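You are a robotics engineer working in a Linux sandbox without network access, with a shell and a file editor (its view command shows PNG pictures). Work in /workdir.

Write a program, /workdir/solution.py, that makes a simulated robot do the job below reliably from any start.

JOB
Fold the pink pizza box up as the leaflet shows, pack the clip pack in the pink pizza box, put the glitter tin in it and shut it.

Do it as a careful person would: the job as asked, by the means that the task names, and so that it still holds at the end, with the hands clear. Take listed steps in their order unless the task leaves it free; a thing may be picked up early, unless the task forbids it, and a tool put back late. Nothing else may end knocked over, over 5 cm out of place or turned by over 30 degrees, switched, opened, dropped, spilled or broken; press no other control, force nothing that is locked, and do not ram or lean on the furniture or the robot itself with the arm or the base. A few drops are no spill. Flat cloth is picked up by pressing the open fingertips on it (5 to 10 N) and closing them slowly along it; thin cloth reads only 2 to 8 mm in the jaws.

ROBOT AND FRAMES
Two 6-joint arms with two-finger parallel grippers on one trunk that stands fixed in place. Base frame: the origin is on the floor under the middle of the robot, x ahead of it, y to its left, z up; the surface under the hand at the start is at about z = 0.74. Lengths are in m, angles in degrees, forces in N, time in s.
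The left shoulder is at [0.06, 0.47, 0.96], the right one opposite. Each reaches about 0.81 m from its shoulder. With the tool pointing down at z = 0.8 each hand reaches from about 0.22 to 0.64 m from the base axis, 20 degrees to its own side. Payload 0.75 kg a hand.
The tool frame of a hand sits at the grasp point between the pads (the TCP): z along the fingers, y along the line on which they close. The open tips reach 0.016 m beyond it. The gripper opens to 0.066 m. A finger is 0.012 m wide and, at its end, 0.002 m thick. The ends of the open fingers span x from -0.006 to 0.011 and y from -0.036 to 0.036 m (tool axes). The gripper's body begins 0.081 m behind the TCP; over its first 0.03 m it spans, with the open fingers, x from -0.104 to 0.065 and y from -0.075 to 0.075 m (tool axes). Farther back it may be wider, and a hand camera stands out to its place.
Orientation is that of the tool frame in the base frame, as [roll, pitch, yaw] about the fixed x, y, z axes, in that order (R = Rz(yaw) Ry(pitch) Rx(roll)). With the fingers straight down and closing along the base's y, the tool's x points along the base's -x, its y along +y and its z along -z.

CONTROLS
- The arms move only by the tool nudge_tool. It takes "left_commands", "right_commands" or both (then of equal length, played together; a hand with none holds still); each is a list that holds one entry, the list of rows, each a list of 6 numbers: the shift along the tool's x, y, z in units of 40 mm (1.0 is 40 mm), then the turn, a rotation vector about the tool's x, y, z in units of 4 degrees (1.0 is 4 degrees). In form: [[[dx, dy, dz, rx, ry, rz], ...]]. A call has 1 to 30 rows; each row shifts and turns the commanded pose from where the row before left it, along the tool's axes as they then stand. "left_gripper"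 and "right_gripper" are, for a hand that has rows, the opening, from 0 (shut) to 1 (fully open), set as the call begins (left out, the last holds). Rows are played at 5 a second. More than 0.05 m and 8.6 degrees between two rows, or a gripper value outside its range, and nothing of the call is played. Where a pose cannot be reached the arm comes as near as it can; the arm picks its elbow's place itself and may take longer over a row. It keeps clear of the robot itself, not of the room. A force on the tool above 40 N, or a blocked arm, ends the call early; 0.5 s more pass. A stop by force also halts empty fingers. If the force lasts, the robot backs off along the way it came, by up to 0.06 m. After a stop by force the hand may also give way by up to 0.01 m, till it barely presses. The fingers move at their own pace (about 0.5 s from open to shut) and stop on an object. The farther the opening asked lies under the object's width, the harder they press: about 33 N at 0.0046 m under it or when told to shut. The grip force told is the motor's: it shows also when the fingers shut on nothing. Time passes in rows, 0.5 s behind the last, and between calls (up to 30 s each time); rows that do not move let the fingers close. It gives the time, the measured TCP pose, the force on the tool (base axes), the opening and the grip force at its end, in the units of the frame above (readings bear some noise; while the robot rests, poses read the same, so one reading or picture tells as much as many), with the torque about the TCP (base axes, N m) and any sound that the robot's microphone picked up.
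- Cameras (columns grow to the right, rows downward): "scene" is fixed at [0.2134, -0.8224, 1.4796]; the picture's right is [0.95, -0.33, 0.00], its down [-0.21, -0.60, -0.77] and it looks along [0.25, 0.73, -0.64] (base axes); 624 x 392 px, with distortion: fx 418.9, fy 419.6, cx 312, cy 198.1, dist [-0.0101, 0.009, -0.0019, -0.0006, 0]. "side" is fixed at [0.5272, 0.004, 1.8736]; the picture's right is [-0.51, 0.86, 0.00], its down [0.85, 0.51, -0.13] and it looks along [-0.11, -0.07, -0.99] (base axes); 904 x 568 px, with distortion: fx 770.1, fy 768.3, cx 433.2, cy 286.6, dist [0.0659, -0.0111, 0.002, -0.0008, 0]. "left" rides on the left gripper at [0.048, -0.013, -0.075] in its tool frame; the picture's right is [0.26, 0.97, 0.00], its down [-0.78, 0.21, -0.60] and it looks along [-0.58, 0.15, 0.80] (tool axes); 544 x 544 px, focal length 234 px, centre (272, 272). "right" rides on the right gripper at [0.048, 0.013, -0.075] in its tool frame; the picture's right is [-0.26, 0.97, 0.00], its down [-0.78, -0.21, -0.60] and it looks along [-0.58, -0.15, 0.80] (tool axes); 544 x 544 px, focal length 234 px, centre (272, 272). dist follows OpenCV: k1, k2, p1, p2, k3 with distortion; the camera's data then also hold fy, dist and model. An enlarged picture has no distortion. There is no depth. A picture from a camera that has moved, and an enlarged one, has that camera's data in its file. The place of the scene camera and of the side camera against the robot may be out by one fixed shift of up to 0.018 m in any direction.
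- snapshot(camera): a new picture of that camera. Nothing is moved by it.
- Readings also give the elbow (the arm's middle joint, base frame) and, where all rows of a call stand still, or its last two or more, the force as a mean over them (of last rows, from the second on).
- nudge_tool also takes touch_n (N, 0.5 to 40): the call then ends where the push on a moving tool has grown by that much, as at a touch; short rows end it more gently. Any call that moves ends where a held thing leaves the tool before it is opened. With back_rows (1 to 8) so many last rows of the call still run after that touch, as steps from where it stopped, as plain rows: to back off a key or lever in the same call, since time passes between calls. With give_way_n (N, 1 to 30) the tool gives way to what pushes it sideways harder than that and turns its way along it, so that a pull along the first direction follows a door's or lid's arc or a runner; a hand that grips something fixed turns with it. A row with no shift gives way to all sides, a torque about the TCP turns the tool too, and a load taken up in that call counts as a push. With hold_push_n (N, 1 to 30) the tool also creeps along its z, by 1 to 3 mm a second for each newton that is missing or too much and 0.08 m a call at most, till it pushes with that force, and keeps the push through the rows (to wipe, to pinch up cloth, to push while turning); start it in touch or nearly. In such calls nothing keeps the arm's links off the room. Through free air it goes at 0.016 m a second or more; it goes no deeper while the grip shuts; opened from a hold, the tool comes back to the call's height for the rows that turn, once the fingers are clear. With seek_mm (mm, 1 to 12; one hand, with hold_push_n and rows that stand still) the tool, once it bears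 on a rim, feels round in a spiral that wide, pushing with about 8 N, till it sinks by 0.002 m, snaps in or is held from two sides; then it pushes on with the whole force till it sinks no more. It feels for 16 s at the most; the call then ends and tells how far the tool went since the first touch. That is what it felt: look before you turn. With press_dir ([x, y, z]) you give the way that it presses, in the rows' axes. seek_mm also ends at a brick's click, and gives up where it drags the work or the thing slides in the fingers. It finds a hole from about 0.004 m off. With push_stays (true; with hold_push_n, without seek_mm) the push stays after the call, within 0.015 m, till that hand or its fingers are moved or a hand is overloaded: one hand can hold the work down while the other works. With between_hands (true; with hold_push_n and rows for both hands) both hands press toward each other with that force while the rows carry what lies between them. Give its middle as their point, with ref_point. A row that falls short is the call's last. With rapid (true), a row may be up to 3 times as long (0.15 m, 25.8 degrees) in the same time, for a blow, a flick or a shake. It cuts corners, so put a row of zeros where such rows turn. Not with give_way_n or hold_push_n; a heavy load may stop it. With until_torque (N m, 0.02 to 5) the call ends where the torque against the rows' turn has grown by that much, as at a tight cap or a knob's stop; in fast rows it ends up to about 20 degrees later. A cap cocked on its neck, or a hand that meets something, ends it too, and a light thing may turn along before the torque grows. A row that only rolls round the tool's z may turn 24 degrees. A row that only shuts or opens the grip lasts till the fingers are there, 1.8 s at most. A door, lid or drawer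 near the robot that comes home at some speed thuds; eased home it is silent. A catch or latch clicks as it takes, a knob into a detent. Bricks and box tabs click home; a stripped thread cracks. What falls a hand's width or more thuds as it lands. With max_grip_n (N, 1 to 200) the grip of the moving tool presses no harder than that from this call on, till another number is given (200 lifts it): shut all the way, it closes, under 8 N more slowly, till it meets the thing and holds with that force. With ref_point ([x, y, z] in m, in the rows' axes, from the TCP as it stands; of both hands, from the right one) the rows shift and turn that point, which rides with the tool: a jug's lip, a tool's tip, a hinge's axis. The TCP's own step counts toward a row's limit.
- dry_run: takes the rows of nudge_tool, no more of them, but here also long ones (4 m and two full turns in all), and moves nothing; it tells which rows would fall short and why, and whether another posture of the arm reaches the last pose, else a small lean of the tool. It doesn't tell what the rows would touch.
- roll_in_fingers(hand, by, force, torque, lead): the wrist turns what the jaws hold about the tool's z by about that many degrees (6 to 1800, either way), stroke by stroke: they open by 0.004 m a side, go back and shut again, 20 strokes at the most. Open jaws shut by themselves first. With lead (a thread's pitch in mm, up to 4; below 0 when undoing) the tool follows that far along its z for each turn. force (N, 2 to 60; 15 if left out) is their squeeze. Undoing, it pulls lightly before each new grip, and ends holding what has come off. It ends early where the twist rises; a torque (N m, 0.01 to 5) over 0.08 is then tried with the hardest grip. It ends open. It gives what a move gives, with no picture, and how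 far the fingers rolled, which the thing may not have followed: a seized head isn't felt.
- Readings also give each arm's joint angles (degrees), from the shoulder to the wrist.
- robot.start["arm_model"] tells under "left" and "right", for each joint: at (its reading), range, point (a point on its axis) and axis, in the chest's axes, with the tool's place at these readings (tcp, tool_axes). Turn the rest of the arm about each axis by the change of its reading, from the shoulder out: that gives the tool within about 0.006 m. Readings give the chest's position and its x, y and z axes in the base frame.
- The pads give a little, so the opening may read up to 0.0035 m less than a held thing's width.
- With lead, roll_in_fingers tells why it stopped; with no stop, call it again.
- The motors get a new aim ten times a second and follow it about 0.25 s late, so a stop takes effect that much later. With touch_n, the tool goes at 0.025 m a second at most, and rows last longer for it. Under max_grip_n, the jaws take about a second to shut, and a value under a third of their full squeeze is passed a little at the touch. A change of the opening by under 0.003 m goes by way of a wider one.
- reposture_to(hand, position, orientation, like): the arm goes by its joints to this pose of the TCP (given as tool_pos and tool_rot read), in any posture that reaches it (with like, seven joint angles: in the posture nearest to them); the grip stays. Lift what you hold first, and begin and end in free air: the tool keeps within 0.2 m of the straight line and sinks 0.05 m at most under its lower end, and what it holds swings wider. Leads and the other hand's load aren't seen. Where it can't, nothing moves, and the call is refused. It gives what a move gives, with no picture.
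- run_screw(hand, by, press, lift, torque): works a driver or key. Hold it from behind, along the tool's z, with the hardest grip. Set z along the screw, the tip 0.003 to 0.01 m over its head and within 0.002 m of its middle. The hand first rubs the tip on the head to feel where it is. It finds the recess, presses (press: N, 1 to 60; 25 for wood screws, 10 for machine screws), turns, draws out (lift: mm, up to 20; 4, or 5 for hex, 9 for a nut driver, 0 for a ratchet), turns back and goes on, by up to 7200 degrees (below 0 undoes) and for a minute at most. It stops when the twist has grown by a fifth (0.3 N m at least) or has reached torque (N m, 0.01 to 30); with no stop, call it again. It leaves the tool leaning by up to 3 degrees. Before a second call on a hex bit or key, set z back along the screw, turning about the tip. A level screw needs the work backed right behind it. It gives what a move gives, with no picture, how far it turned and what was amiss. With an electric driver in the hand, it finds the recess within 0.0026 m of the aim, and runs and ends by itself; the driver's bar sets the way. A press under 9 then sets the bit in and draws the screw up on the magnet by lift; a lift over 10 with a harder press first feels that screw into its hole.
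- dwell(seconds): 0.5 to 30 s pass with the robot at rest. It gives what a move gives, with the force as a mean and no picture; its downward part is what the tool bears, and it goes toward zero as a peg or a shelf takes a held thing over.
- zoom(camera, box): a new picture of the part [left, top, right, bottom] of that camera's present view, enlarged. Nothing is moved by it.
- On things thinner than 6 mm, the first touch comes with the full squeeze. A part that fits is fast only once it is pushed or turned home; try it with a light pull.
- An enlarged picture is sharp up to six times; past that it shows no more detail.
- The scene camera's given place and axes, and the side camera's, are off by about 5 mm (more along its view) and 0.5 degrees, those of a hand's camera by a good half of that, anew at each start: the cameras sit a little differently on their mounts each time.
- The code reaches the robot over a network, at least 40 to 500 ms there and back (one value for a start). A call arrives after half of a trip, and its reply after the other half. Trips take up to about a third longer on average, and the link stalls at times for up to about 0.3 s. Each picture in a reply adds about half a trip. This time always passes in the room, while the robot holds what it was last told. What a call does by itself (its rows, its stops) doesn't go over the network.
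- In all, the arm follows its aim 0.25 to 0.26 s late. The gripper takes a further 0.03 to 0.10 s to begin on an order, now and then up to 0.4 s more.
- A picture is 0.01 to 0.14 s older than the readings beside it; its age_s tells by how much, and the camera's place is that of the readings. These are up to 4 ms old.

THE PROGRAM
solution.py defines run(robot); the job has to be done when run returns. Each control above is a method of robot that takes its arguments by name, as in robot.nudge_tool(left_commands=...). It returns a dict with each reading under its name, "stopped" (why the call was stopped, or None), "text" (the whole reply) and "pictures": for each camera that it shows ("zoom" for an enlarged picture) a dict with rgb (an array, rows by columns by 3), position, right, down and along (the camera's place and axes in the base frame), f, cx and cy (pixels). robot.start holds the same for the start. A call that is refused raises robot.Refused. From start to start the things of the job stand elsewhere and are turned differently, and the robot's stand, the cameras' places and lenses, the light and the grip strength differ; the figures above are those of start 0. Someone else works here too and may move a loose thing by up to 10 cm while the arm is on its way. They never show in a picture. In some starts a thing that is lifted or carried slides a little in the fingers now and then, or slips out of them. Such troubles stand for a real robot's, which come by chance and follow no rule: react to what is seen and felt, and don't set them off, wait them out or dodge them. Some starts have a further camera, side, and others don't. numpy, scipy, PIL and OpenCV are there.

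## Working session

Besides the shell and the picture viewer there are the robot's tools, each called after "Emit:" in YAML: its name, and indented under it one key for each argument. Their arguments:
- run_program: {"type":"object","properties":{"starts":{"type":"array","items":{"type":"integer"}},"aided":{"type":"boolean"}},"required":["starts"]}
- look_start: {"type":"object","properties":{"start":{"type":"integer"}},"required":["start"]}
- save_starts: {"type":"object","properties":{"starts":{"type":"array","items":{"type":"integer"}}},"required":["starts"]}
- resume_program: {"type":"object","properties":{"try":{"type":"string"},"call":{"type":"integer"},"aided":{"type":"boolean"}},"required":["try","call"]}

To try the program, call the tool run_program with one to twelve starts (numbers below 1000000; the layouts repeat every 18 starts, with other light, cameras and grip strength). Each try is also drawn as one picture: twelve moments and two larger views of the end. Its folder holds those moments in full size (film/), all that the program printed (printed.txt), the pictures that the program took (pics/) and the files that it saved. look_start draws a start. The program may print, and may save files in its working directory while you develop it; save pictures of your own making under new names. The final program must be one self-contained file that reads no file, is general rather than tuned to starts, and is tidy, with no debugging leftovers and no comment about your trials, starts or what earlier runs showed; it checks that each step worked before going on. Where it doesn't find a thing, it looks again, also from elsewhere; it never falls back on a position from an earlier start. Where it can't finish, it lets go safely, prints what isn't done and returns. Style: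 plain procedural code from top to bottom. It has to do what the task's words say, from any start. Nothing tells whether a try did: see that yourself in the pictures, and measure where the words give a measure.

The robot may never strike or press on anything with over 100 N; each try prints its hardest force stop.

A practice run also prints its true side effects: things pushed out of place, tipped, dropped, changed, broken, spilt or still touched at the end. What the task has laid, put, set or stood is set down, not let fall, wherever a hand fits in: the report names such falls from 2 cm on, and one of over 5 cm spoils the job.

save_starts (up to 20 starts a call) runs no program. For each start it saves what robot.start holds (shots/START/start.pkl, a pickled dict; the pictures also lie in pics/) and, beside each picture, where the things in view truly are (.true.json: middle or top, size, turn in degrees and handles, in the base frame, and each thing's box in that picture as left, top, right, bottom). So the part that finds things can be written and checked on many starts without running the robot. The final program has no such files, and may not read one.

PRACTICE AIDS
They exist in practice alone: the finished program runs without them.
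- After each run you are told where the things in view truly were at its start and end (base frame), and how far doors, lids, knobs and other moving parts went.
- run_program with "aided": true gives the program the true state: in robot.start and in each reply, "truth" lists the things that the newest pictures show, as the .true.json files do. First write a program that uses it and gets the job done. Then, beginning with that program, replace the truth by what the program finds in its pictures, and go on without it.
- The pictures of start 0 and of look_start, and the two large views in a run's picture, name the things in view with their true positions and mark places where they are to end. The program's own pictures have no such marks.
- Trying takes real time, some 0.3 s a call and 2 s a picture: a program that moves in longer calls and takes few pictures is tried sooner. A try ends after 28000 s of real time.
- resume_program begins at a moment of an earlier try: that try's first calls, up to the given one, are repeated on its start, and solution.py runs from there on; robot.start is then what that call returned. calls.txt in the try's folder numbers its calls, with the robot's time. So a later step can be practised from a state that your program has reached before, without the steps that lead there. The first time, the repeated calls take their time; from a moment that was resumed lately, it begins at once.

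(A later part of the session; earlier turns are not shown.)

View /workdir/view/maps.png

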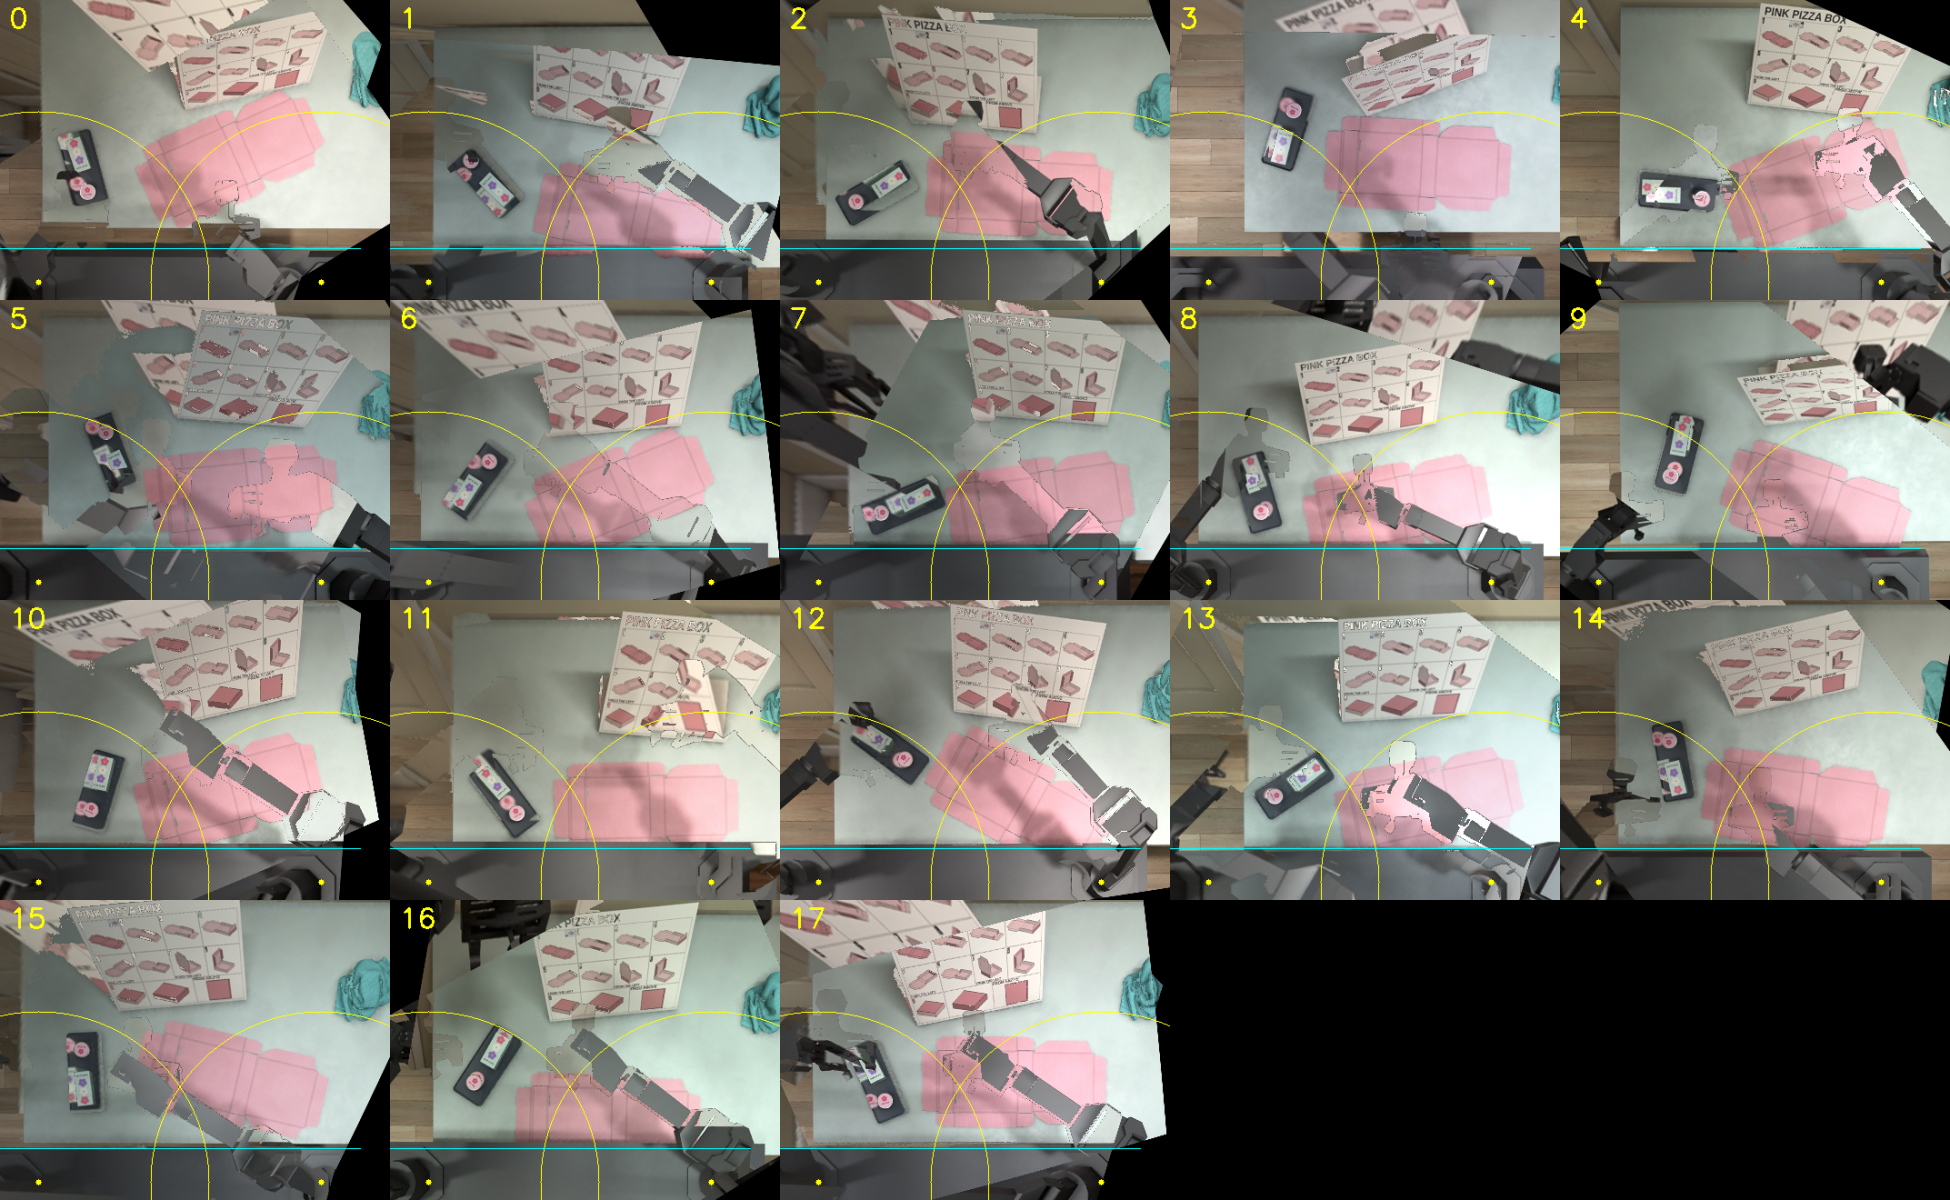

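Emit:
run_program:
  starts: [0,1,2,5,6,12]
  aided: true

```text
start 0: the program ran to its end; ended at 155 s after 90 calls; force stops 3, the hardest at 43 N; side effects: gift box front is still touched; picture: runs/029_start0/film.png
truly, at the start (base frame, m): pink pizza box middle [0.438, -0.091, 0.741], turned -156.0 degrees; clip pack middle [0.485, 0.324, 0.754], turned -71.0 degrees; pink pizza box inside top [0.439, -0.092, 0.743], turned -156.0 degrees; glitter tin middle [0.364, 0.292, 0.754], turned -85.0 degrees; pink pizza box right side middle [0.323, -0.142, 0.741], turned to 0.0 degrees (shut 90.0, open 0.0); goods tray middle [0.431, 0.31, 0.745], turned -75.0 degrees; pink pizza box right front ear middle [0.269, -0.021, 0.741], turned to -0.0 degrees (shut 90.0, open 0.0); pink pizza box inner wall middle [0.362, 0.079, 0.741], turned to 0.0 degrees (shut 90.0, open 0.0); pink pizza box front wall middle [0.384, 0.029, 0.741], turned to -0.0 degrees (shut 90.0, open 0.0); pink pizza box wall top middle [0.373, 0.054, 0.741], turned to -0.0 degrees (shut 90.0, open 0.0); pink pizza box right back ear middle [0.376, -0.262, 0.741], turned to 0.0 degrees (shut 90.0, open 0.0); pink pizza box back wall middle [0.492, -0.211, 0.741], turned to -0.0 degrees (shut 90.0, open 0.0); pink pizza box left front ear middle [0.499, 0.082, 0.741], turned to -0.0 degrees (shut 90.0, open 0.0); pink pizza box left side middle [0.553, -0.039, 0.741], turned to 0.0 degrees (shut 90.0, open 0.0); pink pizza box left back ear middle [0.606, -0.159, 0.741], turned to 0.0 degrees (shut 90.0, open 0.0); pink pizza box right lid wing middle [0.438, -0.376, 0.741], turned to 0.0 degrees (shut 90.0, open 0.0)
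truly, at the end (base frame, m): pink pizza box middle [0.36, -0.143, 0.741], turned -177.0 degrees; clip pack middle [0.485, 0.324, 0.754], turned -71.0 degrees; pink pizza box inside top [0.36, -0.145, 0.743], turned -177.0 degrees; glitter tin middle [0.364, 0.292, 0.754], turned -85.0 degrees; pink pizza box front wall middle [0.354, -0.012, 0.741], turned to -0.0 degrees (shut 90.0, open 0.0); pink pizza box wall top middle [0.353, 0.016, 0.742], turned to 0.7 degrees (shut 90.0, open 0.0); pink pizza box inner wall middle [0.351, 0.043, 0.742], turned to -0.0 degrees (shut 90.0, open 0.0); pink pizza box left side middle [0.468, -0.138, 0.765], turned to 74.3 degrees (shut 90.0, open 0.0); pink pizza box left back ear middle [0.475, -0.269, 0.765], turned to -1.2 degrees (shut 90.0, open 0.0); pink pizza box left front ear middle [0.462, -0.006, 0.765], turned to -1.1 degrees (shut 90.0, open 0.0); pink pizza box back wall middle [0.366, -0.274, 0.742], turned to 0.1 degrees (shut 90.0, open 0.0); pink pizza box right front ear middle [0.228, -0.016, 0.742], turned to 0.3 degrees (shut 90.0, open 0.0); pink pizza box right side middle [0.234, -0.149, 0.742], turned to 0.2 degrees (shut 90.0, open 0.0); pink pizza box left lid wing middle [0.488, -0.398, 0.742], turned to 0.2 degrees (shut 90.0, open 0.0); pink pizza box lid middle [0.372, -0.4, 0.742], turned to -0.1 degrees (shut 90.0, open 0.0); pink pizza box right back ear middle [0.24, -0.279, 0.742], turned to 0.1 degrees (shut 90.0, open 0.0)
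truly, parts that move: pink pizza box right side turns from 90 (shut) to 0 (open) degrees: 0 at the start, 0 to 0.2 on the way, 0.2 at the end; pink pizza box right front ear turns from 90 (shut) to 0 (open) degrees: -0 at the start, -0 to 0.4 on the way, 0.3 at the end; pink pizza box inner wall turns from 90 (shut) to 0 (open) degrees: 0 at the start, 0 to 0 on the way, -0 at the end; pink pizza box front wall turns from 90 (shut) to 0 (open) degrees: -0 at the start, -0.2 to 0.2 on the way, -0 at the end; pink pizza box wall top turns from 90 (shut) to 0 (open) degrees: -0 at the start, -0 to 1 on the way, 0.7 at the end; pink pizza box right back ear turns from 90 (shut) to 0 (open) degrees: 0 at the start, 0 to 0.1 on the way, 0.1 at the end; pink pizza box back wall turns from 90 (shut) to 0 (open) degrees: -0 at the start, -0 to 0.3 on the way, 0.1 at the end; pink pizza box left front ear turns from 90 (shut) to 0 (open) degrees: -0 at the start, -2.4 to -0 on the way, -1.1 at the end

start 1: the program ran to its end; ended at 119 s after 88 calls; force stops 0; side effects: gift box front is still touched; picture: runs/029_start1/film.png
truly, at the start (base frame, m): pink pizza box middle [0.286, -0.103, 0.741], turned 168.0 degrees; clip pack middle [0.365, 0.237, 0.754], turned 136.0 degrees; pink pizza box inside top [0.286, -0.105, 0.743], turned 168.0 degrees; glitter tin middle [0.459, 0.32, 0.754], turned 122.0 degrees; pink pizza box left side middle [0.41, -0.129, 0.741], turned to 0.0 degrees (shut 90.0, open 0.0); pink pizza box front wall middle [0.313, 0.025, 0.741], turned to -0.0 degrees (shut 90.0, open 0.0); pink pizza box left front ear middle [0.437, 0.001, 0.741], turned to -0.0 degrees (shut 90.0, open 0.0); goods tray middle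 [0.406, 0.273, 0.745], turned 132.0 degrees; pink pizza box back wall middle [0.259, -0.232, 0.741], turned to -0.0 degrees (shut 90.0, open 0.0); pink pizza box wall top middle [0.319, 0.053, 0.741], turned to -0.0 degrees (shut 90.0, open 0.0); pink pizza box left back ear middle [0.383, -0.257, 0.741], turned to 0.0 degrees (shut 90.0, open 0.0); pink pizza box right side middle [0.163, -0.077, 0.741], turned to 0.0 degrees (shut 90.0, open 0.0); pink pizza box inner wall middle [0.325, 0.079, 0.741], turned to 0.0 degrees (shut 90.0, open 0.0); pink pizza box right front ear middle [0.19, 0.052, 0.741], turned to -0.0 degrees (shut 90.0, open 0.0); pink pizza box lid middle [0.234, -0.355, 0.741], turned to 0.0 degrees (shut 90.0, open 0.0); box leaflet middle [0.676, -0.104, 0.873], turned -100.0 degrees
truly, at the end (base frame, m): pink pizza box middle [0.288, -0.107, 0.741], turned 168.0 degrees; clip pack middle [0.365, 0.237, 0.754], turned 136.0 degrees; pink pizza box inside top [0.288, -0.109, 0.743], turned 168.0 degrees; glitter tin middle [0.459, 0.32, 0.754], turned 122.0 degrees; pink pizza box front wall middle [0.316, 0.021, 0.741], turned to -0.1 degrees (shut 90.0, open 0.0); pink pizza box wall top middle [0.322, 0.048, 0.741], turned to 0.7 degrees (shut 90.0, open 0.0); pink pizza box inner wall middle [0.328, 0.075, 0.742], turned to 0.0 degrees (shut 90.0, open 0.0); pink pizza box left side middle [0.411, -0.134, 0.742], turned to 0.1 degrees (shut 90.0, open 0.0); pink pizza box left back ear middle [0.383, -0.262, 0.742], turned to 0.1 degrees (shut 90.0, open 0.0); pink pizza box right front ear middle [0.193, 0.049, 0.742], turned to 0.0 degrees (shut 90.0, open 0.0); pink pizza box left front ear middle [0.439, -0.005, 0.742], turned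 to 0.0 degrees (shut 90.0, open 0.0); pink pizza box back wall middle [0.26, -0.236, 0.742], turned to 0.1 degrees (shut 90.0, open 0.0); pink pizza box right side middle [0.165, -0.08, 0.742], turned to 0.1 degrees (shut 90.0, open 0.0); pink pizza box left lid wing middle [0.346, -0.387, 0.742], turned to 0.0 degrees (shut 90.0, open 0.0); pink pizza box lid middle [0.233, -0.359, 0.742], turned to -0.1 degrees (shut 90.0, open 0.0); goods tray middle [0.406, 0.273, 0.745], turned 132.0 degrees
truly, parts that move: pink pizza box left side turns from 90 (shut) to 0 (open) degrees: 0 at the start, 0 to 0.2 on the way, 0.1 at the end; pink pizza box front wall turns from 90 (shut) to 0 (open) degrees: -0 at the start, -0.1 to -0 on the way, -0.1 at the end; pink pizza box left front ear turns from 90 (shut) to 0 (open) degrees: -0 at the start, -0 to -0 on the way, 0 at the end; pink pizza box back wall turns from 90 (shut) to 0 (open) degrees: -0 at the start, -0 to 0.1 on the way, 0.1 at the end; pink pizza box wall top turns from 90 (shut) to 0 (open) degrees: -0 at the start, -0 to 0.7 on the way, 0.7 at the end; pink pizza box left back ear turns from 90 (shut) to 0 (open) degrees: 0 at the start, 0 to 0.1 on the way, 0.1 at the end; pink pizza box right side turns from 90 (shut) to 0 (open) degrees: 0 at the start, 0 to 0.1 on the way, 0.1 at the end; pink pizza box inner wall turns from 90 (shut) to 0 (open) degrees: 0 at the start, 0 to 0 on the way, 0 at the end

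start 2: the program ran to its end; ended at 131 s after 95 calls; force stops 1, the hardest at 46 N; side effects: gift box front is still touched; picture: runs/029_start2/film.png
truly, at the start (base frame, m): pink pizza box middle [0.368, -0.097, 0.741], turned 177.0 degrees; clip pack middle [0.38, 0.23, 0.754], turned -146.0 degrees; pink pizza box inside top [0.368, -0.099, 0.743], turned 177.0 degrees; glitter tin middle [0.318, 0.338, 0.754], turned -160.0 degrees; pink pizza box right side middle [0.242, -0.091, 0.741], turned to 0.0 degrees (shut 90.0, open 0.0); pink pizza box back wall middle [0.362, -0.228, 0.741], turned to -0.0 degrees (shut 90.0, open 0.0); goods tray middle [0.353, 0.278, 0.745], turned -150.0 degrees; pink pizza box right back ear middle [0.236, -0.222, 0.741], turned to 0.0 degrees (shut 90.0, open 0.0); pink pizza box front wall middle [0.374, 0.034, 0.741], turned to -0.0 degrees (shut 90.0, open 0.0); pink pizza box left side middle [0.494, -0.103, 0.741], turned to 0.0 degrees (shut 90.0, open 0.0); pink pizza box inner wall middle [0.377, 0.089, 0.741], turned to 0.0 degrees (shut 90.0, open 0.0); pink pizza box right front ear middle [0.248, 0.041, 0.741], turned to -0.0 degrees (shut 90.0, open 0.0); pink pizza box wall top middle [0.375, 0.062, 0.741], turned to -0.0 degrees (shut 90.0, open 0.0); pink pizza box left back ear middle [0.488, -0.234, 0.741], turned to 0.0 degrees (shut 90.0, open 0.0); pink pizza box left front ear middle [0.5, 0.029, 0.741], turned to -0.0 degrees (shut 90.0, open 0.0); pink pizza box lid middle [0.356, -0.354, 0.741], turned to 0.0 degrees (shut 90.0, open 0.0)
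truly, at the end (base frame, m): pink pizza box middle [0.351, -0.15, 0.741], turned 175.0 degrees; clip pack middle [0.38, 0.23, 0.754], turned -146.0 degrees; pink pizza box inside top [0.351, -0.151, 0.743], turned 175.0 degrees; glitter tin middle [0.318, 0.338, 0.754], turned -160.0 degrees; pink pizza box front wall middle [0.362, -0.019, 0.741], turned to -0.0 degrees (shut 90.0, open 0.0); pink pizza box wall top middle [0.364, 0.009, 0.742], turned to 0.8 degrees (shut 90.0, open 0.0); pink pizza box inner wall middle [0.366, 0.036, 0.742], turned to -0.0 degrees (shut 90.0, open 0.0); pink pizza box left side middle [0.454, -0.158, 0.766], turned to 87.6 degrees (shut 90.0, open 0.0); pink pizza box left back ear middle [0.45, -0.288, 0.766], turned to -13.4 degrees (shut 90.0, open 0.0); pink pizza box left front ear middle [0.471, -0.027, 0.766], turned to -13.2 degrees (shut 90.0, open 0.0); pink pizza box right front ear middle [0.236, -0.008, 0.742], turned to 0.0 degrees (shut 90.0, open 0.0); pink pizza box back wall middle [0.341, -0.281, 0.742], turned to 0.0 degrees (shut 90.0, open 0.0); pink pizza box right side middle [0.226, -0.14, 0.742], turned to 0.1 degrees (shut 90.0, open 0.0); pink pizza box left lid wing middle [0.447, -0.419, 0.742], turned to 0.2 degrees (shut 90.0, open 0.0); pink pizza box lid middle [0.331, -0.406, 0.742], turned to -0.1 degrees (shut 90.0, open 0.0); pink pizza box right back ear middle [0.216, -0.27, 0.742], turned to 0.2 degrees (shut 90.0, open 0.0)
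truly, parts that move: pink pizza box right side turns from 90 (shut) to 0 (open) degrees: 0 at the start, 0 to 0.1 on the way, 0.1 at the end; pink pizza box back wall turns from 90 (shut) to 0 (open) degrees: -0 at the start, -0 to 0.2 on the way, 0 at the end; pink pizza box right back ear turns from 90 (shut) to 0 (open) degrees: 0 at the start, 0 to 0.2 on the way, 0.2 at the end; pink pizza box front wall turns from 90 (shut) to 0 (open) degrees: -0 at the start, -0.1 to -0 on the way, -0 at the end; pink pizza box left side turns from 90 (shut) to 0 (open) degrees: 0 at the start, 0 to 150 on the way, 87.6 at the end; pink pizza box inner wall turns from 90 (shut) to 0 (open) degrees: 0 at the start, 0 to 0 on the way, -0 at the end; pink pizza box right front ear turns from 90 (shut) to 0 (open) degrees: -0 at the start, -0 to -0 on the way, 0 at the end; pink pizza box wall top turns from 90 (shut) to 0 (open) degrees: -0 at the start, -0 to 0.8 on the way, 0.8 at the end

start 5: the program ran to its end; ended at 130 s after 88 calls; force stops 0; side effects: gift box front is still touched; picture: runs/029_start5/film.png
truly, at the start (base frame, m): pink pizza box middle [0.357, -0.105, 0.741], turned -175.0 degrees; clip pack middle [0.447, 0.214, 0.754], turned 115.0 degrees; pink pizza box inside top [0.357, -0.106, 0.743], turned -175.0 degrees; glitter tin middle [0.564, 0.258, 0.754], turned 101.0 degrees; pink pizza box right side middle [0.231, -0.116, 0.741], turned to 0.0 degrees (shut 90.0, open 0.0); pink pizza box inner wall middle [0.339, 0.081, 0.741], turned to 0.0 degrees (shut 90.0, open 0.0); pink pizza box right front ear middle [0.219, 0.016, 0.741], turned to -0.0 degrees (shut 90.0, open 0.0); pink pizza box wall top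 middle [0.342, 0.054, 0.741], turned to -0.0 degrees (shut 90.0, open 0.0); pink pizza box front wall middle [0.345, 0.026, 0.741], turned to -0.0 degrees (shut 90.0, open 0.0); pink pizza box right back ear middle [0.244, -0.246, 0.741], turned to 0.0 degrees (shut 90.0, open 0.0); pink pizza box back wall middle [0.369, -0.235, 0.741], turned to -0.0 degrees (shut 90.0, open 0.0); pink pizza box left front ear middle [0.47, 0.039, 0.741], turned to -0.0 degrees (shut 90.0, open 0.0); pink pizza box left side middle [0.482, -0.093, 0.741], turned to 0.0 degrees (shut 90.0, open 0.0); goods tray middle [0.499, 0.234, 0.745], turned 111.0 degrees; pink pizza box left back ear middle [0.494, -0.223, 0.741], turned to 0.0 degrees (shut 90.0, open 0.0); pink pizza box right lid wing middle [0.265, -0.375, 0.741], turned to 0.0 degrees (shut 90.0, open 0.0)
truly, at the end (base frame, m): pink pizza box middle [0.355, -0.151, 0.741], turned 179.0 degrees; clip pack middle [0.447, 0.214, 0.754], turned 115.0 degrees; pink pizza box inside top [0.355, -0.153, 0.743], turned 179.0 degrees; glitter tin middle [0.564, 0.258, 0.754], turned 101.0 degrees; pink pizza box front wall middle [0.358, -0.02, 0.741], turned to -0.1 degrees (shut 90.0, open 0.0); pink pizza box wall top middle [0.358, 0.008, 0.741], turned to 0.9 degrees (shut 90.0, open 0.0); pink pizza box inner wall middle [0.359, 0.035, 0.742], turned to -0.0 degrees (shut 90.0, open 0.0); pink pizza box left side middle [0.457, -0.154, 0.766], turned to 87.8 degrees (shut 90.0, open 0.0); pink pizza box left back ear middle [0.462, -0.283, 0.766], turned to -15.1 degrees (shut 90.0, open 0.0); pink pizza box left front ear middle [0.468, -0.022, 0.766], turned to -14.9 degrees (shut 90.0, open 0.0); pink pizza box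 right front ear middle [0.232, -0.016, 0.742], turned to 0.0 degrees (shut 90.0, open 0.0); pink pizza box back wall middle [0.352, -0.283, 0.742], turned to 0.0 degrees (shut 90.0, open 0.0); pink pizza box right side middle [0.229, -0.149, 0.742], turned to 0.1 degrees (shut 90.0, open 0.0); pink pizza box left lid wing middle [0.466, -0.414, 0.742], turned to 0.1 degrees (shut 90.0, open 0.0); pink pizza box lid middle [0.35, -0.409, 0.742], turned to -0.0 degrees (shut 90.0, open 0.0); pink pizza box right back ear middle [0.226, -0.279, 0.742], turned to 0.1 degrees (shut 90.0, open 0.0)
truly, parts that move: pink pizza box right side turns from 90 (shut) to 0 (open) degrees: 0 at the start, 0 to 0.1 on the way, 0.1 at the end; pink pizza box inner wall turns from 90 (shut) to 0 (open) degrees: 0 at the start, 0 to 0 on the way, -0 at the end; pink pizza box right front ear turns from 90 (shut) to 0 (open) degrees: -0 at the start, -0 to -0 on the way, 0 at the end; pink pizza box wall top turns from 90 (shut) to 0 (open) degrees: -0 at the start, -0 to 0.9 on the way, 0.9 at the end; pink pizza box front wall turns from 90 (shut) to 0 (open) degrees: -0 at the start, -0.1 to -0 on the way, -0.1 at the end; pink pizza box right back ear turns from 90 (shut) to 0 (open) degrees: 0 at the start, 0 to 0.1 on the way, 0.1 at the end; pink pizza box back wall turns from 90 (shut) to 0 (open) degrees: -0 at the start, -0 to 0.1 on the way, 0 at the end; pink pizza box left front ear turns from 90 (shut) to 0 (open) degrees: -0 at the start, -38.8 to -0 on the way, -14.9 at the end

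start 6: the program ran to its end; ended at 127 s after 93 calls; force stops 2, the hardest at 44 N; side effects: none; picture: runs/029_start6/film.png
truly, at the start (base frame, m): pink pizza box middle [0.311, -0.076, 0.741], turned -157.0 degrees; clip pack middle [0.344, 0.34, 0.754], turned 58.0 degrees; pink pizza box inside top [0.311, -0.077, 0.743], turned -157.0 degrees; glitter tin middle [0.445, 0.266, 0.754], turned 44.0 degrees; goods tray middle [0.388, 0.308, 0.745], turned 54.0 degrees; pink pizza box front wall middle [0.259, 0.045, 0.741], turned to -0.0 degrees (shut 90.0, open 0.0); pink pizza box wall top middle [0.248, 0.071, 0.741], turned to -0.0 degrees (shut 90.0, open 0.0); pink pizza box inner wall middle [0.237, 0.096, 0.741], turned to 0.0 degrees (shut 90.0, open 0.0); pink pizza box left front ear middle [0.374, 0.096, 0.741], turned to -0.0 degrees (shut 90.0, open 0.0); pink pizza box left side middle [0.427, -0.026, 0.741], turned to 0.0 degrees (shut 90.0, open 0.0); pink pizza box right side middle [0.195, -0.125, 0.741], turned to 0.0 degrees (shut 90.0, open 0.0); pink pizza box back wall middle [0.363, -0.196, 0.741], turned to -0.0 degrees (shut 90.0, open 0.0); pink pizza box left back ear middle [0.478, -0.146, 0.741], turned to 0.0 degrees (shut 90.0, open 0.0); pink pizza box right back ear middle [0.247, -0.245, 0.741], turned to 0.0 degrees (shut 90.0, open 0.0)
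truly, at the end (base frame, m): pink pizza box middle [0.277, -0.086, 0.741], turned -162.0 degrees; clip pack middle [0.344, 0.34, 0.754], turned 58.0 degrees; pink pizza box inside top [0.278, -0.088, 0.743], turned -162.0 degrees; glitter tin middle [0.445, 0.266, 0.754], turned 44.0 degrees; pink pizza box front wall middle [0.237, 0.039, 0.742], turned to 0.1 degrees (shut 90.0, open 0.0); pink pizza box wall top middle [0.229, 0.066, 0.742], turned to 0.2 degrees (shut 90.0, open 0.0); pink pizza box inner wall middle [0.22, 0.092, 0.742], turned to -0.0 degrees (shut 90.0, open 0.0); pink pizza box left side middle [0.377, -0.054, 0.766], turned to 83.0 degrees (shut 90.0, open 0.0); pink pizza box left back ear middle [0.419, -0.178, 0.765], turned to -5.6 degrees (shut 90.0, open 0.0); pink pizza box left front ear middle [0.34, 0.073, 0.765], turned to -7.4 degrees (shut 90.0, open 0.0); pink pizza box back wall middle [0.317, -0.211, 0.742], turned to 0.0 degrees (shut 90.0, open 0.0); pink pizza box right front ear middle [0.117, 0.002, 0.742], turned to 0.1 degrees (shut 90.0, open 0.0); pink pizza box right side middle [0.157, -0.125, 0.742], turned to 0.3 degrees (shut 90.0, open 0.0); pink pizza box left lid wing middle [0.468, -0.299, 0.742], turned to 0.1 degrees (shut 90.0, open 0.0); pink pizza box lid middle [0.356, -0.331, 0.742], turned to -0.1 degrees (shut 90.0, open 0.0); pink pizza box right back ear middle [0.197, -0.249, 0.742], turned to 0.2 degrees (shut 90.0, open 0.0)
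truly, parts that move: pink pizza box front wall turns from 90 (shut) to 0 (open) degrees: -0 at the start, -0.1 to 0.1 on the way, 0.1 at the end; pink pizza box wall top turns from 90 (shut) to 0 (open) degrees: -0 at the start, -0 to 0.3 on the way, 0.2 at the end; pink pizza box inner wall turns from 90 (shut) to 0 (open) degrees: 0 at the start, 0 to 0 on the way, -0 at the end; pink pizza box left front ear turns from 90 (shut) to 0 (open) degrees: -0 at the start, -22.5 to -0 on the way, -7.4 at the end; pink pizza box left side turns from 90 (shut) to 0 (open) degrees: 0 at the start, 0 to 145.8 on the way, 83 at the end; pink pizza box right side turns from 90 (shut) to 0 (open) degrees: 0 at the start, 0 to 0.3 on the way, 0.3 at the end; pink pizza box back wall turns from 90 (shut) to 0 (open) degrees: -0 at the start, -0 to 0.3 on the way, 0 at the end; pink pizza box left back ear turns from 90 (shut) to 0 (open) degrees: 0 at the start, -21.8 to 0.1 on the way, -5.6 at the end

start 12: the program ran to its end; ended at 149 s after 93 calls; force stops 1, the hardest at 43 N; side effects: gift box front is still touched; picture: runs/029_start12/film.png
truly, at the start (base frame, m): pink pizza box middle [0.384, -0.129, 0.741], turned 151.0 degrees; clip pack middle [0.544, 0.258, 0.754], turned -33.0 degrees; pink pizza box inside top [0.383, -0.131, 0.743], turned 151.0 degrees; glitter tin middle [0.469, 0.159, 0.754], turned -47.0 degrees; pink pizza box back wall middle [0.32, -0.244, 0.741], turned to -0.0 degrees (shut 90.0, open 0.0); pink pizza box left side middle [0.494, -0.191, 0.741], turned to 0.0 degrees (shut 90.0, open 0.0); pink pizza box left back ear middle [0.43, -0.305, 0.741], turned to 0.0 degrees (shut 90.0, open 0.0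); pink pizza box right side middle [0.274, -0.068, 0.741], turned to 0.0 degrees (shut 90.0, open 0.0); pink pizza box right back ear middle [0.21, -0.182, 0.741], turned to 0.0 degrees (shut 90.0, open 0.0); pink pizza box right front ear middle [0.339, 0.048, 0.741], turned to 0.0 degrees (shut 90.0, open 0.0); pink pizza box lid middle [0.258, -0.354, 0.741], turned to -0.0 degrees (shut 90.0, open 0.0); pink pizza box front wall middle [0.448, -0.015, 0.741], turned to -0.0 degrees (shut 90.0, open 0.0); pink pizza box left lid wing middle [0.358, -0.414, 0.741], turned to 0.0 degrees (shut 90.0, open 0.0); pink pizza box wall top middle [0.462, 0.01, 0.741], turned to -0.0 degrees (shut 90.0, open 0.0); pink pizza box left front ear middle [0.558, -0.075, 0.741], turned to -0.0 degrees (shut 90.0, open 0.0); pink pizza box right lid wing middle [0.155, -0.3, 0.741], turned to 0.0 degrees (shut 90.0, open 0.0)
truly, at the end (base frame, m): pink pizza box middle [0.371, -0.141, 0.741], turned 167.0 degrees; clip pack middle [0.544, 0.258, 0.754], turned -33.0 degrees; pink pizza box inside top [0.371, -0.143, 0.743], turned 167.0 degrees; glitter tin middle [0.469, 0.159, 0.754], turned -47.0 degrees; pink pizza box front wall middle [0.401, -0.014, 0.741], turned to -0.0 degrees (shut 90.0, open 0.0); pink pizza box wall top middle [0.408, 0.014, 0.742], turned to 0.6 degrees (shut 90.0, open 0.0); pink pizza box inner wall middle [0.414, 0.04, 0.742], turned to -0.0 degrees (shut 90.0, open 0.0); pink pizza box left side middle [0.471, -0.165, 0.766], turned to 87.2 degrees (shut 90.0, open 0.0); pink pizza box left back ear middle [0.448, -0.293, 0.766], turned to -13.3 degrees (shut 90.0, open 0.0); pink pizza box left front ear middle [0.508, -0.038, 0.766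], turned to -13.0 degrees (shut 90.0, open 0.0); pink pizza box right front ear middle [0.279, 0.016, 0.742], turned to 0.1 degrees (shut 90.0, open 0.0); pink pizza box back wall middle [0.342, -0.269, 0.742], turned to 0.0 degrees (shut 90.0, open 0.0); pink pizza box right side middle [0.249, -0.113, 0.742], turned to 0.2 degrees (shut 90.0, open 0.0); pink pizza box left lid wing middle [0.426, -0.422, 0.742], turned to 0.2 degrees (shut 90.0, open 0.0); pink pizza box lid middle [0.313, -0.392, 0.742], turned to -0.0 degrees (shut 90.0, open 0.0); pink pizza box right back ear middle [0.219, -0.24, 0.742], turned to 0.2 degrees (shut 90.0, open 0.0)
truly, parts that move: pink pizza box back wall turns from 90 (shut) to 0 (open) degrees: -0 at the start, -0.1 to 0.2 on the way, 0 at the end; pink pizza box left side turns from 90 (shut) to 0 (open) degrees: 0 at the start, 0 to 149.5 on the way, 87.2 at the end; pink pizza box left back ear turns from 90 (shut) to 0 (open) degrees: 0 at the start, -35.3 to 0.6 on the way, -13.3 at the end; pink pizza box right side turns from 90 (shut) to 0 (open) degrees: 0 at the start, 0 to 0.2 on the way, 0.2 at the end; pink pizza box right back ear turns from 90 (shut) to 0 (open) degrees: 0 at the start, 0 to 0.2 on the way, 0.2 at the end; pink pizza box right front ear turns from 90 (shut) to 0 (open) degrees: 0 at the start, 0 to 0.1 on the way, 0.1 at the end; pink pizza box lid turns from 90 (shut) to 0 (open) degrees: -0 at the start, -0.2 to 0.1 on the way, -0 at the end; pink pizza box front wall turns from 90 (shut) to 0 (open) degrees: -0 at the start, -0.1 to -0 on the way, -0 at the end
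```

```bash
cd /workdir; ls -lat --time-style=full-iso runs/029*/cp_* | awk '{print $7,$9}' | tac | cut -c1-8,19-; for d in runs/029*; do echo $d; tail -3 $d/printed.txt; grep -E "^(drag|a[0-9]|open|CUT)" $d/log.txt | cut -c1-150; done
```

```text
21:47:54 runs/029_start1/cp_begin.pkl
21:47:57 runs/029_start5/cp_begin.pkl
21:47:59 runs/029_start12/cp_begin.pkl
21:48:04 runs/029_start0/cp_begin.pkl
21:48:32 runs/029_start6/cp_begin.pkl
21:48:34 runs/029_start2/cp_begin.pkl
21:48:39 runs/029_start1/cp_place.pkl
21:48:47 runs/029_start5/cp_place.pkl
21:48:53 runs/029_start12/cp_place.pkl
21:48:57 runs/029_start6/cp_place.pkl
21:49:03 runs/029_start0/cp_place.pkl
21:49:09 runs/029_start2/cp_place.pkl
21:51:45 runs/029_start1/cp_far_side.pkl
21:52:05 runs/029_start5/cp_far_side.pkl
21:52:09 runs/029_start6/cp_far_side.pkl
21:52:32 runs/029_start2/cp_far_side.pkl
21:52:36 runs/029_start12/cp_far_side.pkl
21:52:45 runs/029_start0/cp_far_side.pkl
runs/029_start0
drag    t67  B387,-149,11 
a38 r33 w55 t85 r 115,-60,18 e-2,0,-1 F-1,-1,27 w41.2 far=13 B387,-151,11 
open    t88 r 122,-59,17 e-4,1,1 F-13,-5,23 w66.1  B387,-151,11 
CUT stopped in row 6 (right hand): the force on the tool passed its limit at 43 N (the readings are from after the stop); the commanded pose is now th
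open    t100 r 125,-57,16 e2,3,2 F-4,-2,20 w65.0  B391,-150,10 
a76 r40 w50 t110 r 111,-59,20 e4,1,1 F8,2,18 w41.3 far=72 B389,-150,10 
CUT stopped in row 1 (right hand): the held thing left the tool; the commanded pose is now the measured one []
open    t114 r 121,-61,20 e2,-1,2 F-2,-2,5 w65.4 far=35 B383,-150,8 
CUT stopped in row 5 (right hand): the force on the tool passed its limit at 43 N (the readings are from after the stop); the commanded pose is now th
open    t126 r 118,-60,13 e2,-0,2 F-6,-4,22 w65.6 far=35 B369,-145,5 
a94 r40 w42 t136 r 97,-58,16 e-2,2,-0 F-5,-3,26 w31.8 far=106 B373,-142,4 
a118 r40 w24 t137 r 92,-58,11 e1,2,1 F-5,-4,28 w14.4 far=128 B373,-142,4 
a143 r40 w11 t138 r 95,-59,12 e9,1,6 F10,3,27 w2.8 far=136 fbe=-1.8 ffe=-2.0 B373,-142,4 
open    t142 r 113,-59,20 e-1,1,2 F-7,-3,22 w65.0 far=74 B365,-145,4 
CUT stopped in row 5 (right hand): the force on the tool passed its limit at 40 N (the readings are from after the stop); the commanded pose is now th
open    t154 r 90,-59,12 e1,1,2 F-4,-3,21 w65.5 far=74 B360,-143,3 
runs/029_start1
CUT None ["right hand out of reach, approached as far as the arm can: row 4 (row 4: the arm would meet the robot's body; short by 0.019 m and 0.0 degr
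CUT None ["right hand out of reach, approached as far as the arm can: row 2 (row 2: the arm would meet the robot's body; short by 0.014 m and 0.0 degr
CUT None ["right hand out of reach, approached as far as the arm can: row 1 (row 1: the arm would meet the robot's body; short by 0.016 m and 1.0 degr
drag    t50  B288,-107,-12 
a38 r33 w55 t64 r 114,-61,13 e-3,-1,-6 F-0,2,18 w38.4  B288,-107,-12 
open    t66 r 125,-63,13 e-1,-3,-2 F-1,-3,9 w65.1  B288,-107,-12 
a38 r33 w55 t75 r 114,-61,13 e-2,-1,-6 F3,6,14 w38.3  B288,-107,-12 
open    t76 r 125,-62,13 e-1,-2,-2 F-2,-4,13 w65.4  B288,-107,-12 
a38 r33 w55 t85 r 115,-61,12 e-2,-1,-6 F5,6,14 w38.4  B288,-107,-12 
open    t87 r 125,-63,13 e-1,-3,-2 F-2,-4,13 w65.7  B288,-107,-12 
a38 r33 w55 t96 r 117,-61,13 e1,-1,-5 F5,4,23 w41.9  B288,-107,-12 
open    t98 r 126,-62,13 e0,-2,-2 F-2,-5,15 w65.5  B288,-107,-12 
a38 r33 w55 t106 r 114,-61,12 e-2,-1,-6 F0,2,19 w38.3  B288,-107,-12 
open    t108 r 125,-62,13 e-0,-2,-2 F-1,-3,12 w65.4  B288,-107,-12 
a38 r33 w55 t116 r 115,-62,12 e-2,-2,-7 F1,0,20 w38.6  B288,-107,-12 
open    t118 r 127,-62,13 e1,-2,-2 F-2,-6,14 w65.4  B288,-107,-12 
runs/029_start12
drag    t62  B378,-144,-10 
a38 r33 w55 t78 r 114,-61,15 e-2,-1,-3 F0,-0,22 w37.9 far=9.8 B378,-144,-10 
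open    t80 r 124,-61,15 e-2,-1,1 F-6,-4,18 w65.7  B376,-144,-11 
a58 r40 w54 t89 r 117,-63,20 e5,-3,-1 F6,2,21 w44.8 far=53 B374,-144,-11 
open    t92 r 125,-63,18 e3,-3,1 F-5,-5,17 w65.1 far=26 B374,-144,-11 
a78 r40 w49 t101 r 111,-61,19 e6,-1,0 F9,4,19 w41.3 far=76 B374,-144,-11 
open    t104 r 122,-61,18 e4,-1,1 F-1,-4,14 w64.6 far=39 B373,-143,-12 
CUT stopped in row 6 (right hand): the force on the tool passed its limit at 43 N (the readings are from after the stop); the commanded pose is now th
open    t116 r 109,-61,13 e-4,-1,0 F-5,-5,21 w65.3 far=51 B371,-143,-12 
a100 r40 w45 t125 r 88,-62,16 e-2,-2,-2 F-4,-4,30 w35.3 far=113 B375,-143,-12 
a126 r40 w24 t126 r 86,-61,11 e3,-1,0 F3,-0,25 w16.9 far=138 fbe=-2.6 ffe=-2.9 B375,-143,-12 
a152 r40 w14 t127 r 88,-62,13 e9,-2,5 F5,-1,29 w9.9 far=141 fbe=-8.1 ffe=-8.0 B375,-143,-12 
open    t130 r 106,-61,18 e1,-1,0 F-3,-5,18 w65.1 far=79 fbe=0.6 ffe=0.6 B372,-143,-13 
a114 r40 w51 t140 r 70,-62,17 e-1,-2,-2 F-2,-3,27 w38.8 far=131 B375,-143,-13 
a134 r40 w35 t141 r 70,-62,15 e5,-2,1 F4,1,23 w27.8 far=142 fbe=-10.4 ffe=-10.3 B375,-143,-13 
a154 r40 w23 t142 r 71,-63,15 e11,-3,5 F7,-1,28 w19.4 far=147 fbe=-21.6 ffe=-21.4 B375,-143,-13 
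a175 r40 w6 t144 r 73,-63,16 e19,-3,12 F7,-2,32 w12.3 far=150 fbe=-30.2 ffe=-29.9 B375,-143,-13 
open    t147 r 83,-60,18 e-0,0,0 F-1,-2,16 w64.2 far=87 fbe=-13.3 ffe=-13.0 B371,-141,-13 
runs/029_start2
drag    t52  B361,-146,-1 
a38 r33 w55 t66 r 121,-61,17 e4,-1,-2 F13,5,14 w47.5 far=38 B360,-146,-1 
open    t69 r 126,-64,14 e0,-4,-1 F-3,-4,13 w65.4 far=15 B357,-147,-2 
a64 r40 w53 t77 r 113,-60,19 e2,-0,-1 F6,3,21 w47.3 far=64 B357,-147,-2 
open    t79 r 119,-63,16 e-2,-3,-1 F-7,-4,15 w65.1 far=31 B355,-148,-3 
a87 r40 w46 t87 r 98,-60,14 e-4,-0,-3 F-4,-3,26 w34.3 far=101 B356,-148,-3 
a114 r40 w26 t88 r 93,-60,8 e-1,-0,-3 F-1,0,23 w15.2 far=122 B356,-148,-3 
a141 r40 w10 t89 r 94,-60,8 e6,-0,1 F9,3,25 w4.0 far=135 B356,-148,-3 
open    t92 r 117,-62,16 e1,-2,-1 F-4,-4,15 w64.8 far=71 B355,-148,-3 
CUT stopped in row 6 (right hand): the force on the tool passed its limit at 46 N (the readings are from after the stop); the commanded pose is now th
open    t102 r 89,-63,15 e-1,-3,-1 F-4,-3,17 w65.6 far=78 B354,-148,-3 
a106 r40 w52 t110 r 74,-60,16 e-3,0,-3 F-2,-0,25 w40.0 far=122 B356,-149,-3 
a126 r40 w35 t111 r 72,-60,13 e1,0,-1 F2,0,21 w24.8 far=140 fbe=-7.0 ffe=-7.0 B356,-149,-3 
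a146 r40 w24 t112 r 74,-60,14 e7,0,4 F8,4,22 w16.9 far=143 fbe=-13.6 ffe=-13.4 B355,-149,-3 
a167 r40 w12 t113 r 74,-60,15 e12,-0,9 F9,2,27 w11.5 far=146 fbe=-20.7 ffe=-20.5 B355,-149,-3 
open    t116 r 88,-61,16 e-1,-1,-1 F-3,-3,15 w64.9 far=84 fbe=-7.1 ffe=-6.9 B352,-149,-4 
a119 r40 w49 t124 r 65,-61,15 e-2,-1,-3 F-2,-2,24 w37.9 far=136 B354,-150,-4 
a147 r40 w29 t125 r 66,-61,14 e5,-1,2 F8,2,21 w23.9 far=147 fbe=-23.6 ffe=-23.4 B354,-150,-4 
a175 r40 w7 t127 r 67,-62,14 e15,-2,9 F11,2,27 w16.5 far=150 fbe=-31.8 ffe=-31.4 B354,-150,-4 
open    t130 r 81,-62,17 e1,-2,-1 F-5,-6,19 w64.9 far=89 fbe=-13.4 ffe=-13.2 B351,-150,-5 
runs/029_start5
drag    t56  B360,-149,0 
a38 r33 w55 t71 r 119,-61,16 e3,-1,-3 F8,5,20 w48.4 far=38 B360,-149,0 
open    t74 r 122,-63,13 e-3,-3,-2 F-8,-5,16 w65.9  B358,-150,0 
a63 r40 w53 t82 r 112,-60,18 e1,-0,-3 F8,2,17 w46.3 far=62 B357,-150,-1 
open    t84 r 121,-64,15 e-1,-4,-2 F-5,-5,14 w65.8 far=30 B356,-151,-1 
a85 r40 w47 t93 r 100,-60,14 e-3,-0,-5 F3,2,25 w35.1 far=95 B356,-151,-1 
a113 r40 w26 t94 r 94,-61,8 e-1,-1,-3 F4,2,20 w17.8 far=116 B356,-151,-1 
a141 r40 w10 t96 r 93,-60,7 e4,-0,1 F9,4,24 w2.5 far=134 B356,-151,-1 
open    t98 r 116,-63,15 e-0,-3,-2 F-4,-4,12 w65.7 far=71 B356,-151,-1 
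a106 r40 w52 t106 r 73,-61,15 e-5,-1,-4 F-5,-3,28 w41.0 far=119 B356,-151,-1 
a126 r40 w36 t108 r 70,-60,11 e-2,-0,-3 F0,1,22 w26.6 far=137 fbe=-4.2 ffe=-4.3 B356,-151,-1 
a146 r40 w24 t109 r 71,-60,11 e3,-0,1 F5,1,23 w20.3 far=143 fbe=-13.3 ffe=-13.2 B356,-151,-1 
a167 r40 w12 t110 r 73,-61,13 e10,-1,6 F11,5,25 w11.1 far=146 fbe=-21.2 ffe=-20.9 B356,-151,-1 
open    t113 r 89,-62,16 e-1,-2,-2 F-5,-4,15 w65.3 far=83 fbe=-6.4 ffe=-6.3 B355,-151,-1 
a118 r40 w49 t122 r 62,-60,14 e-6,-0,-4 F-7,-3,28 w38.4 far=135 B355,-151,-1 
a146 r40 w30 t123 r 61,-60,12 e1,-0,-1 F8,3,23 w24.7 far=148 fbe=-26.1 ffe=-25.9 B355,-151,-1 
a174 r40 w7 t125 r 64,-60,14 e13,-0,9 F13,4,23 w14.1 far=151 fbe=-34.6 ffe=-34.2 B355,-151,-1 
open    t128 r 79,-63,16 e-1,-3,-2 F-3,-4,14 w65.3 far=90 fbe=-15.1 ffe=-14.9 B355,-151,-1 
runs/029_start6
CUT None ["left hand out of reach, approached as far as the arm can: row 3 (row 3: the arm would meet the robot's body; short by 0.004 m and 0.0 degre
CUT None ["left hand out of reach, approached as far as the arm can: row 1 (row 1: the arm would meet the robot's body; short by 0.031 m and 1.0 degre
CUT None ["left hand out of reach, approached as far as the arm can: row 1 (row 1: the arm would meet the robot's body; short by 0.031 m and 1.0 degre
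drag    t51  B310,-79,23 
CUT None ["left hand out of reach, approached as far as the arm can: row 1 (row 1: the arm would meet the robot's body; short by 0.023 m and 3.0 degre
a38 r33 w55 t66 r 121,-61,19 e3,-1,-1 F9,3,18 w46.7 far=37 B310,-80,23 
open    t69 r 125,-63,16 e-0,-3,1 F-7,-5,19 w65.6  B305,-82,21 
a64 r40 w53 t77 r 114,-60,21 e3,0,0 F13,2,24 w45.1 far=63 B304,-83,21 
CUT stopped in row 1 (right hand): the held thing left the tool; the commanded pose is now the measured one []
open    t79 r 123,-61,19 e2,-1,2 F-2,-1,4 w65.8 far=29 B299,-84,20 
CUT stopped in row 5 (right hand): the force on the tool passed its limit at 43 N (the readings are from after the stop); the commanded pose is now th
open    t89 r 121,-60,11 e2,-0,1 F-4,-2,20 w65.5  B291,-85,19 
CUT stopped in row 6 (right hand): the force on the tool passed its limit at 44 N (the readings are from after the stop); the commanded pose is now th
open    t98 r 120,-60,14 e1,0,-0 F-7,-5,21 w65.7  B291,-84,19 
a94 r40 w42 t106 r 101,-62,15 e3,-2,-1 F7,2,16 w30.0 far=102 B292,-84,19 
a118 r40 w24 t107 r 94,-61,9 e3,-1,-1 F5,1,20 w11.7 far=125 B292,-84,19 
a143 r40 w11 t108 r 96,-62,10 e10,-2,4 F9,2,24 w2.3 far=133 ffe=-1.2 B292,-84,19 
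open    t111 r 115,-61,17 e1,-1,0 F-6,-5,20 w65.5 far=71 B286,-85,18 
a106 r40 w52 t119 r 81,-59,18 e2,1,-1 F5,2,18 w42.2 far=114 B289,-84,18 
a126 r40 w35 t120 r 76,-59,14 e4,1,-1 F7,2,17 w26.3 far=137 fbe=-4.5 ffe=-7.2 B289,-84,18 
a146 r40 w24 t121 r 75,-60,13 e7,0,2 F8,1,22 w20.6 far=142 fbe=-10.6 ffe=-11.9 B288,-85,18 
a167 r40 w12 t123 r 75,-61,14 e12,-1,8 F11,1,26 w12.5 far=146 fbe=-19.1 ffe=-20.6 B286,-85,18 
open    t126 r 87,-57,17 e-2,3,-0 F-8,-5,21 w65.4 far=83 fbe=-5.6 ffe=-7.4 B277,-86,18 
```

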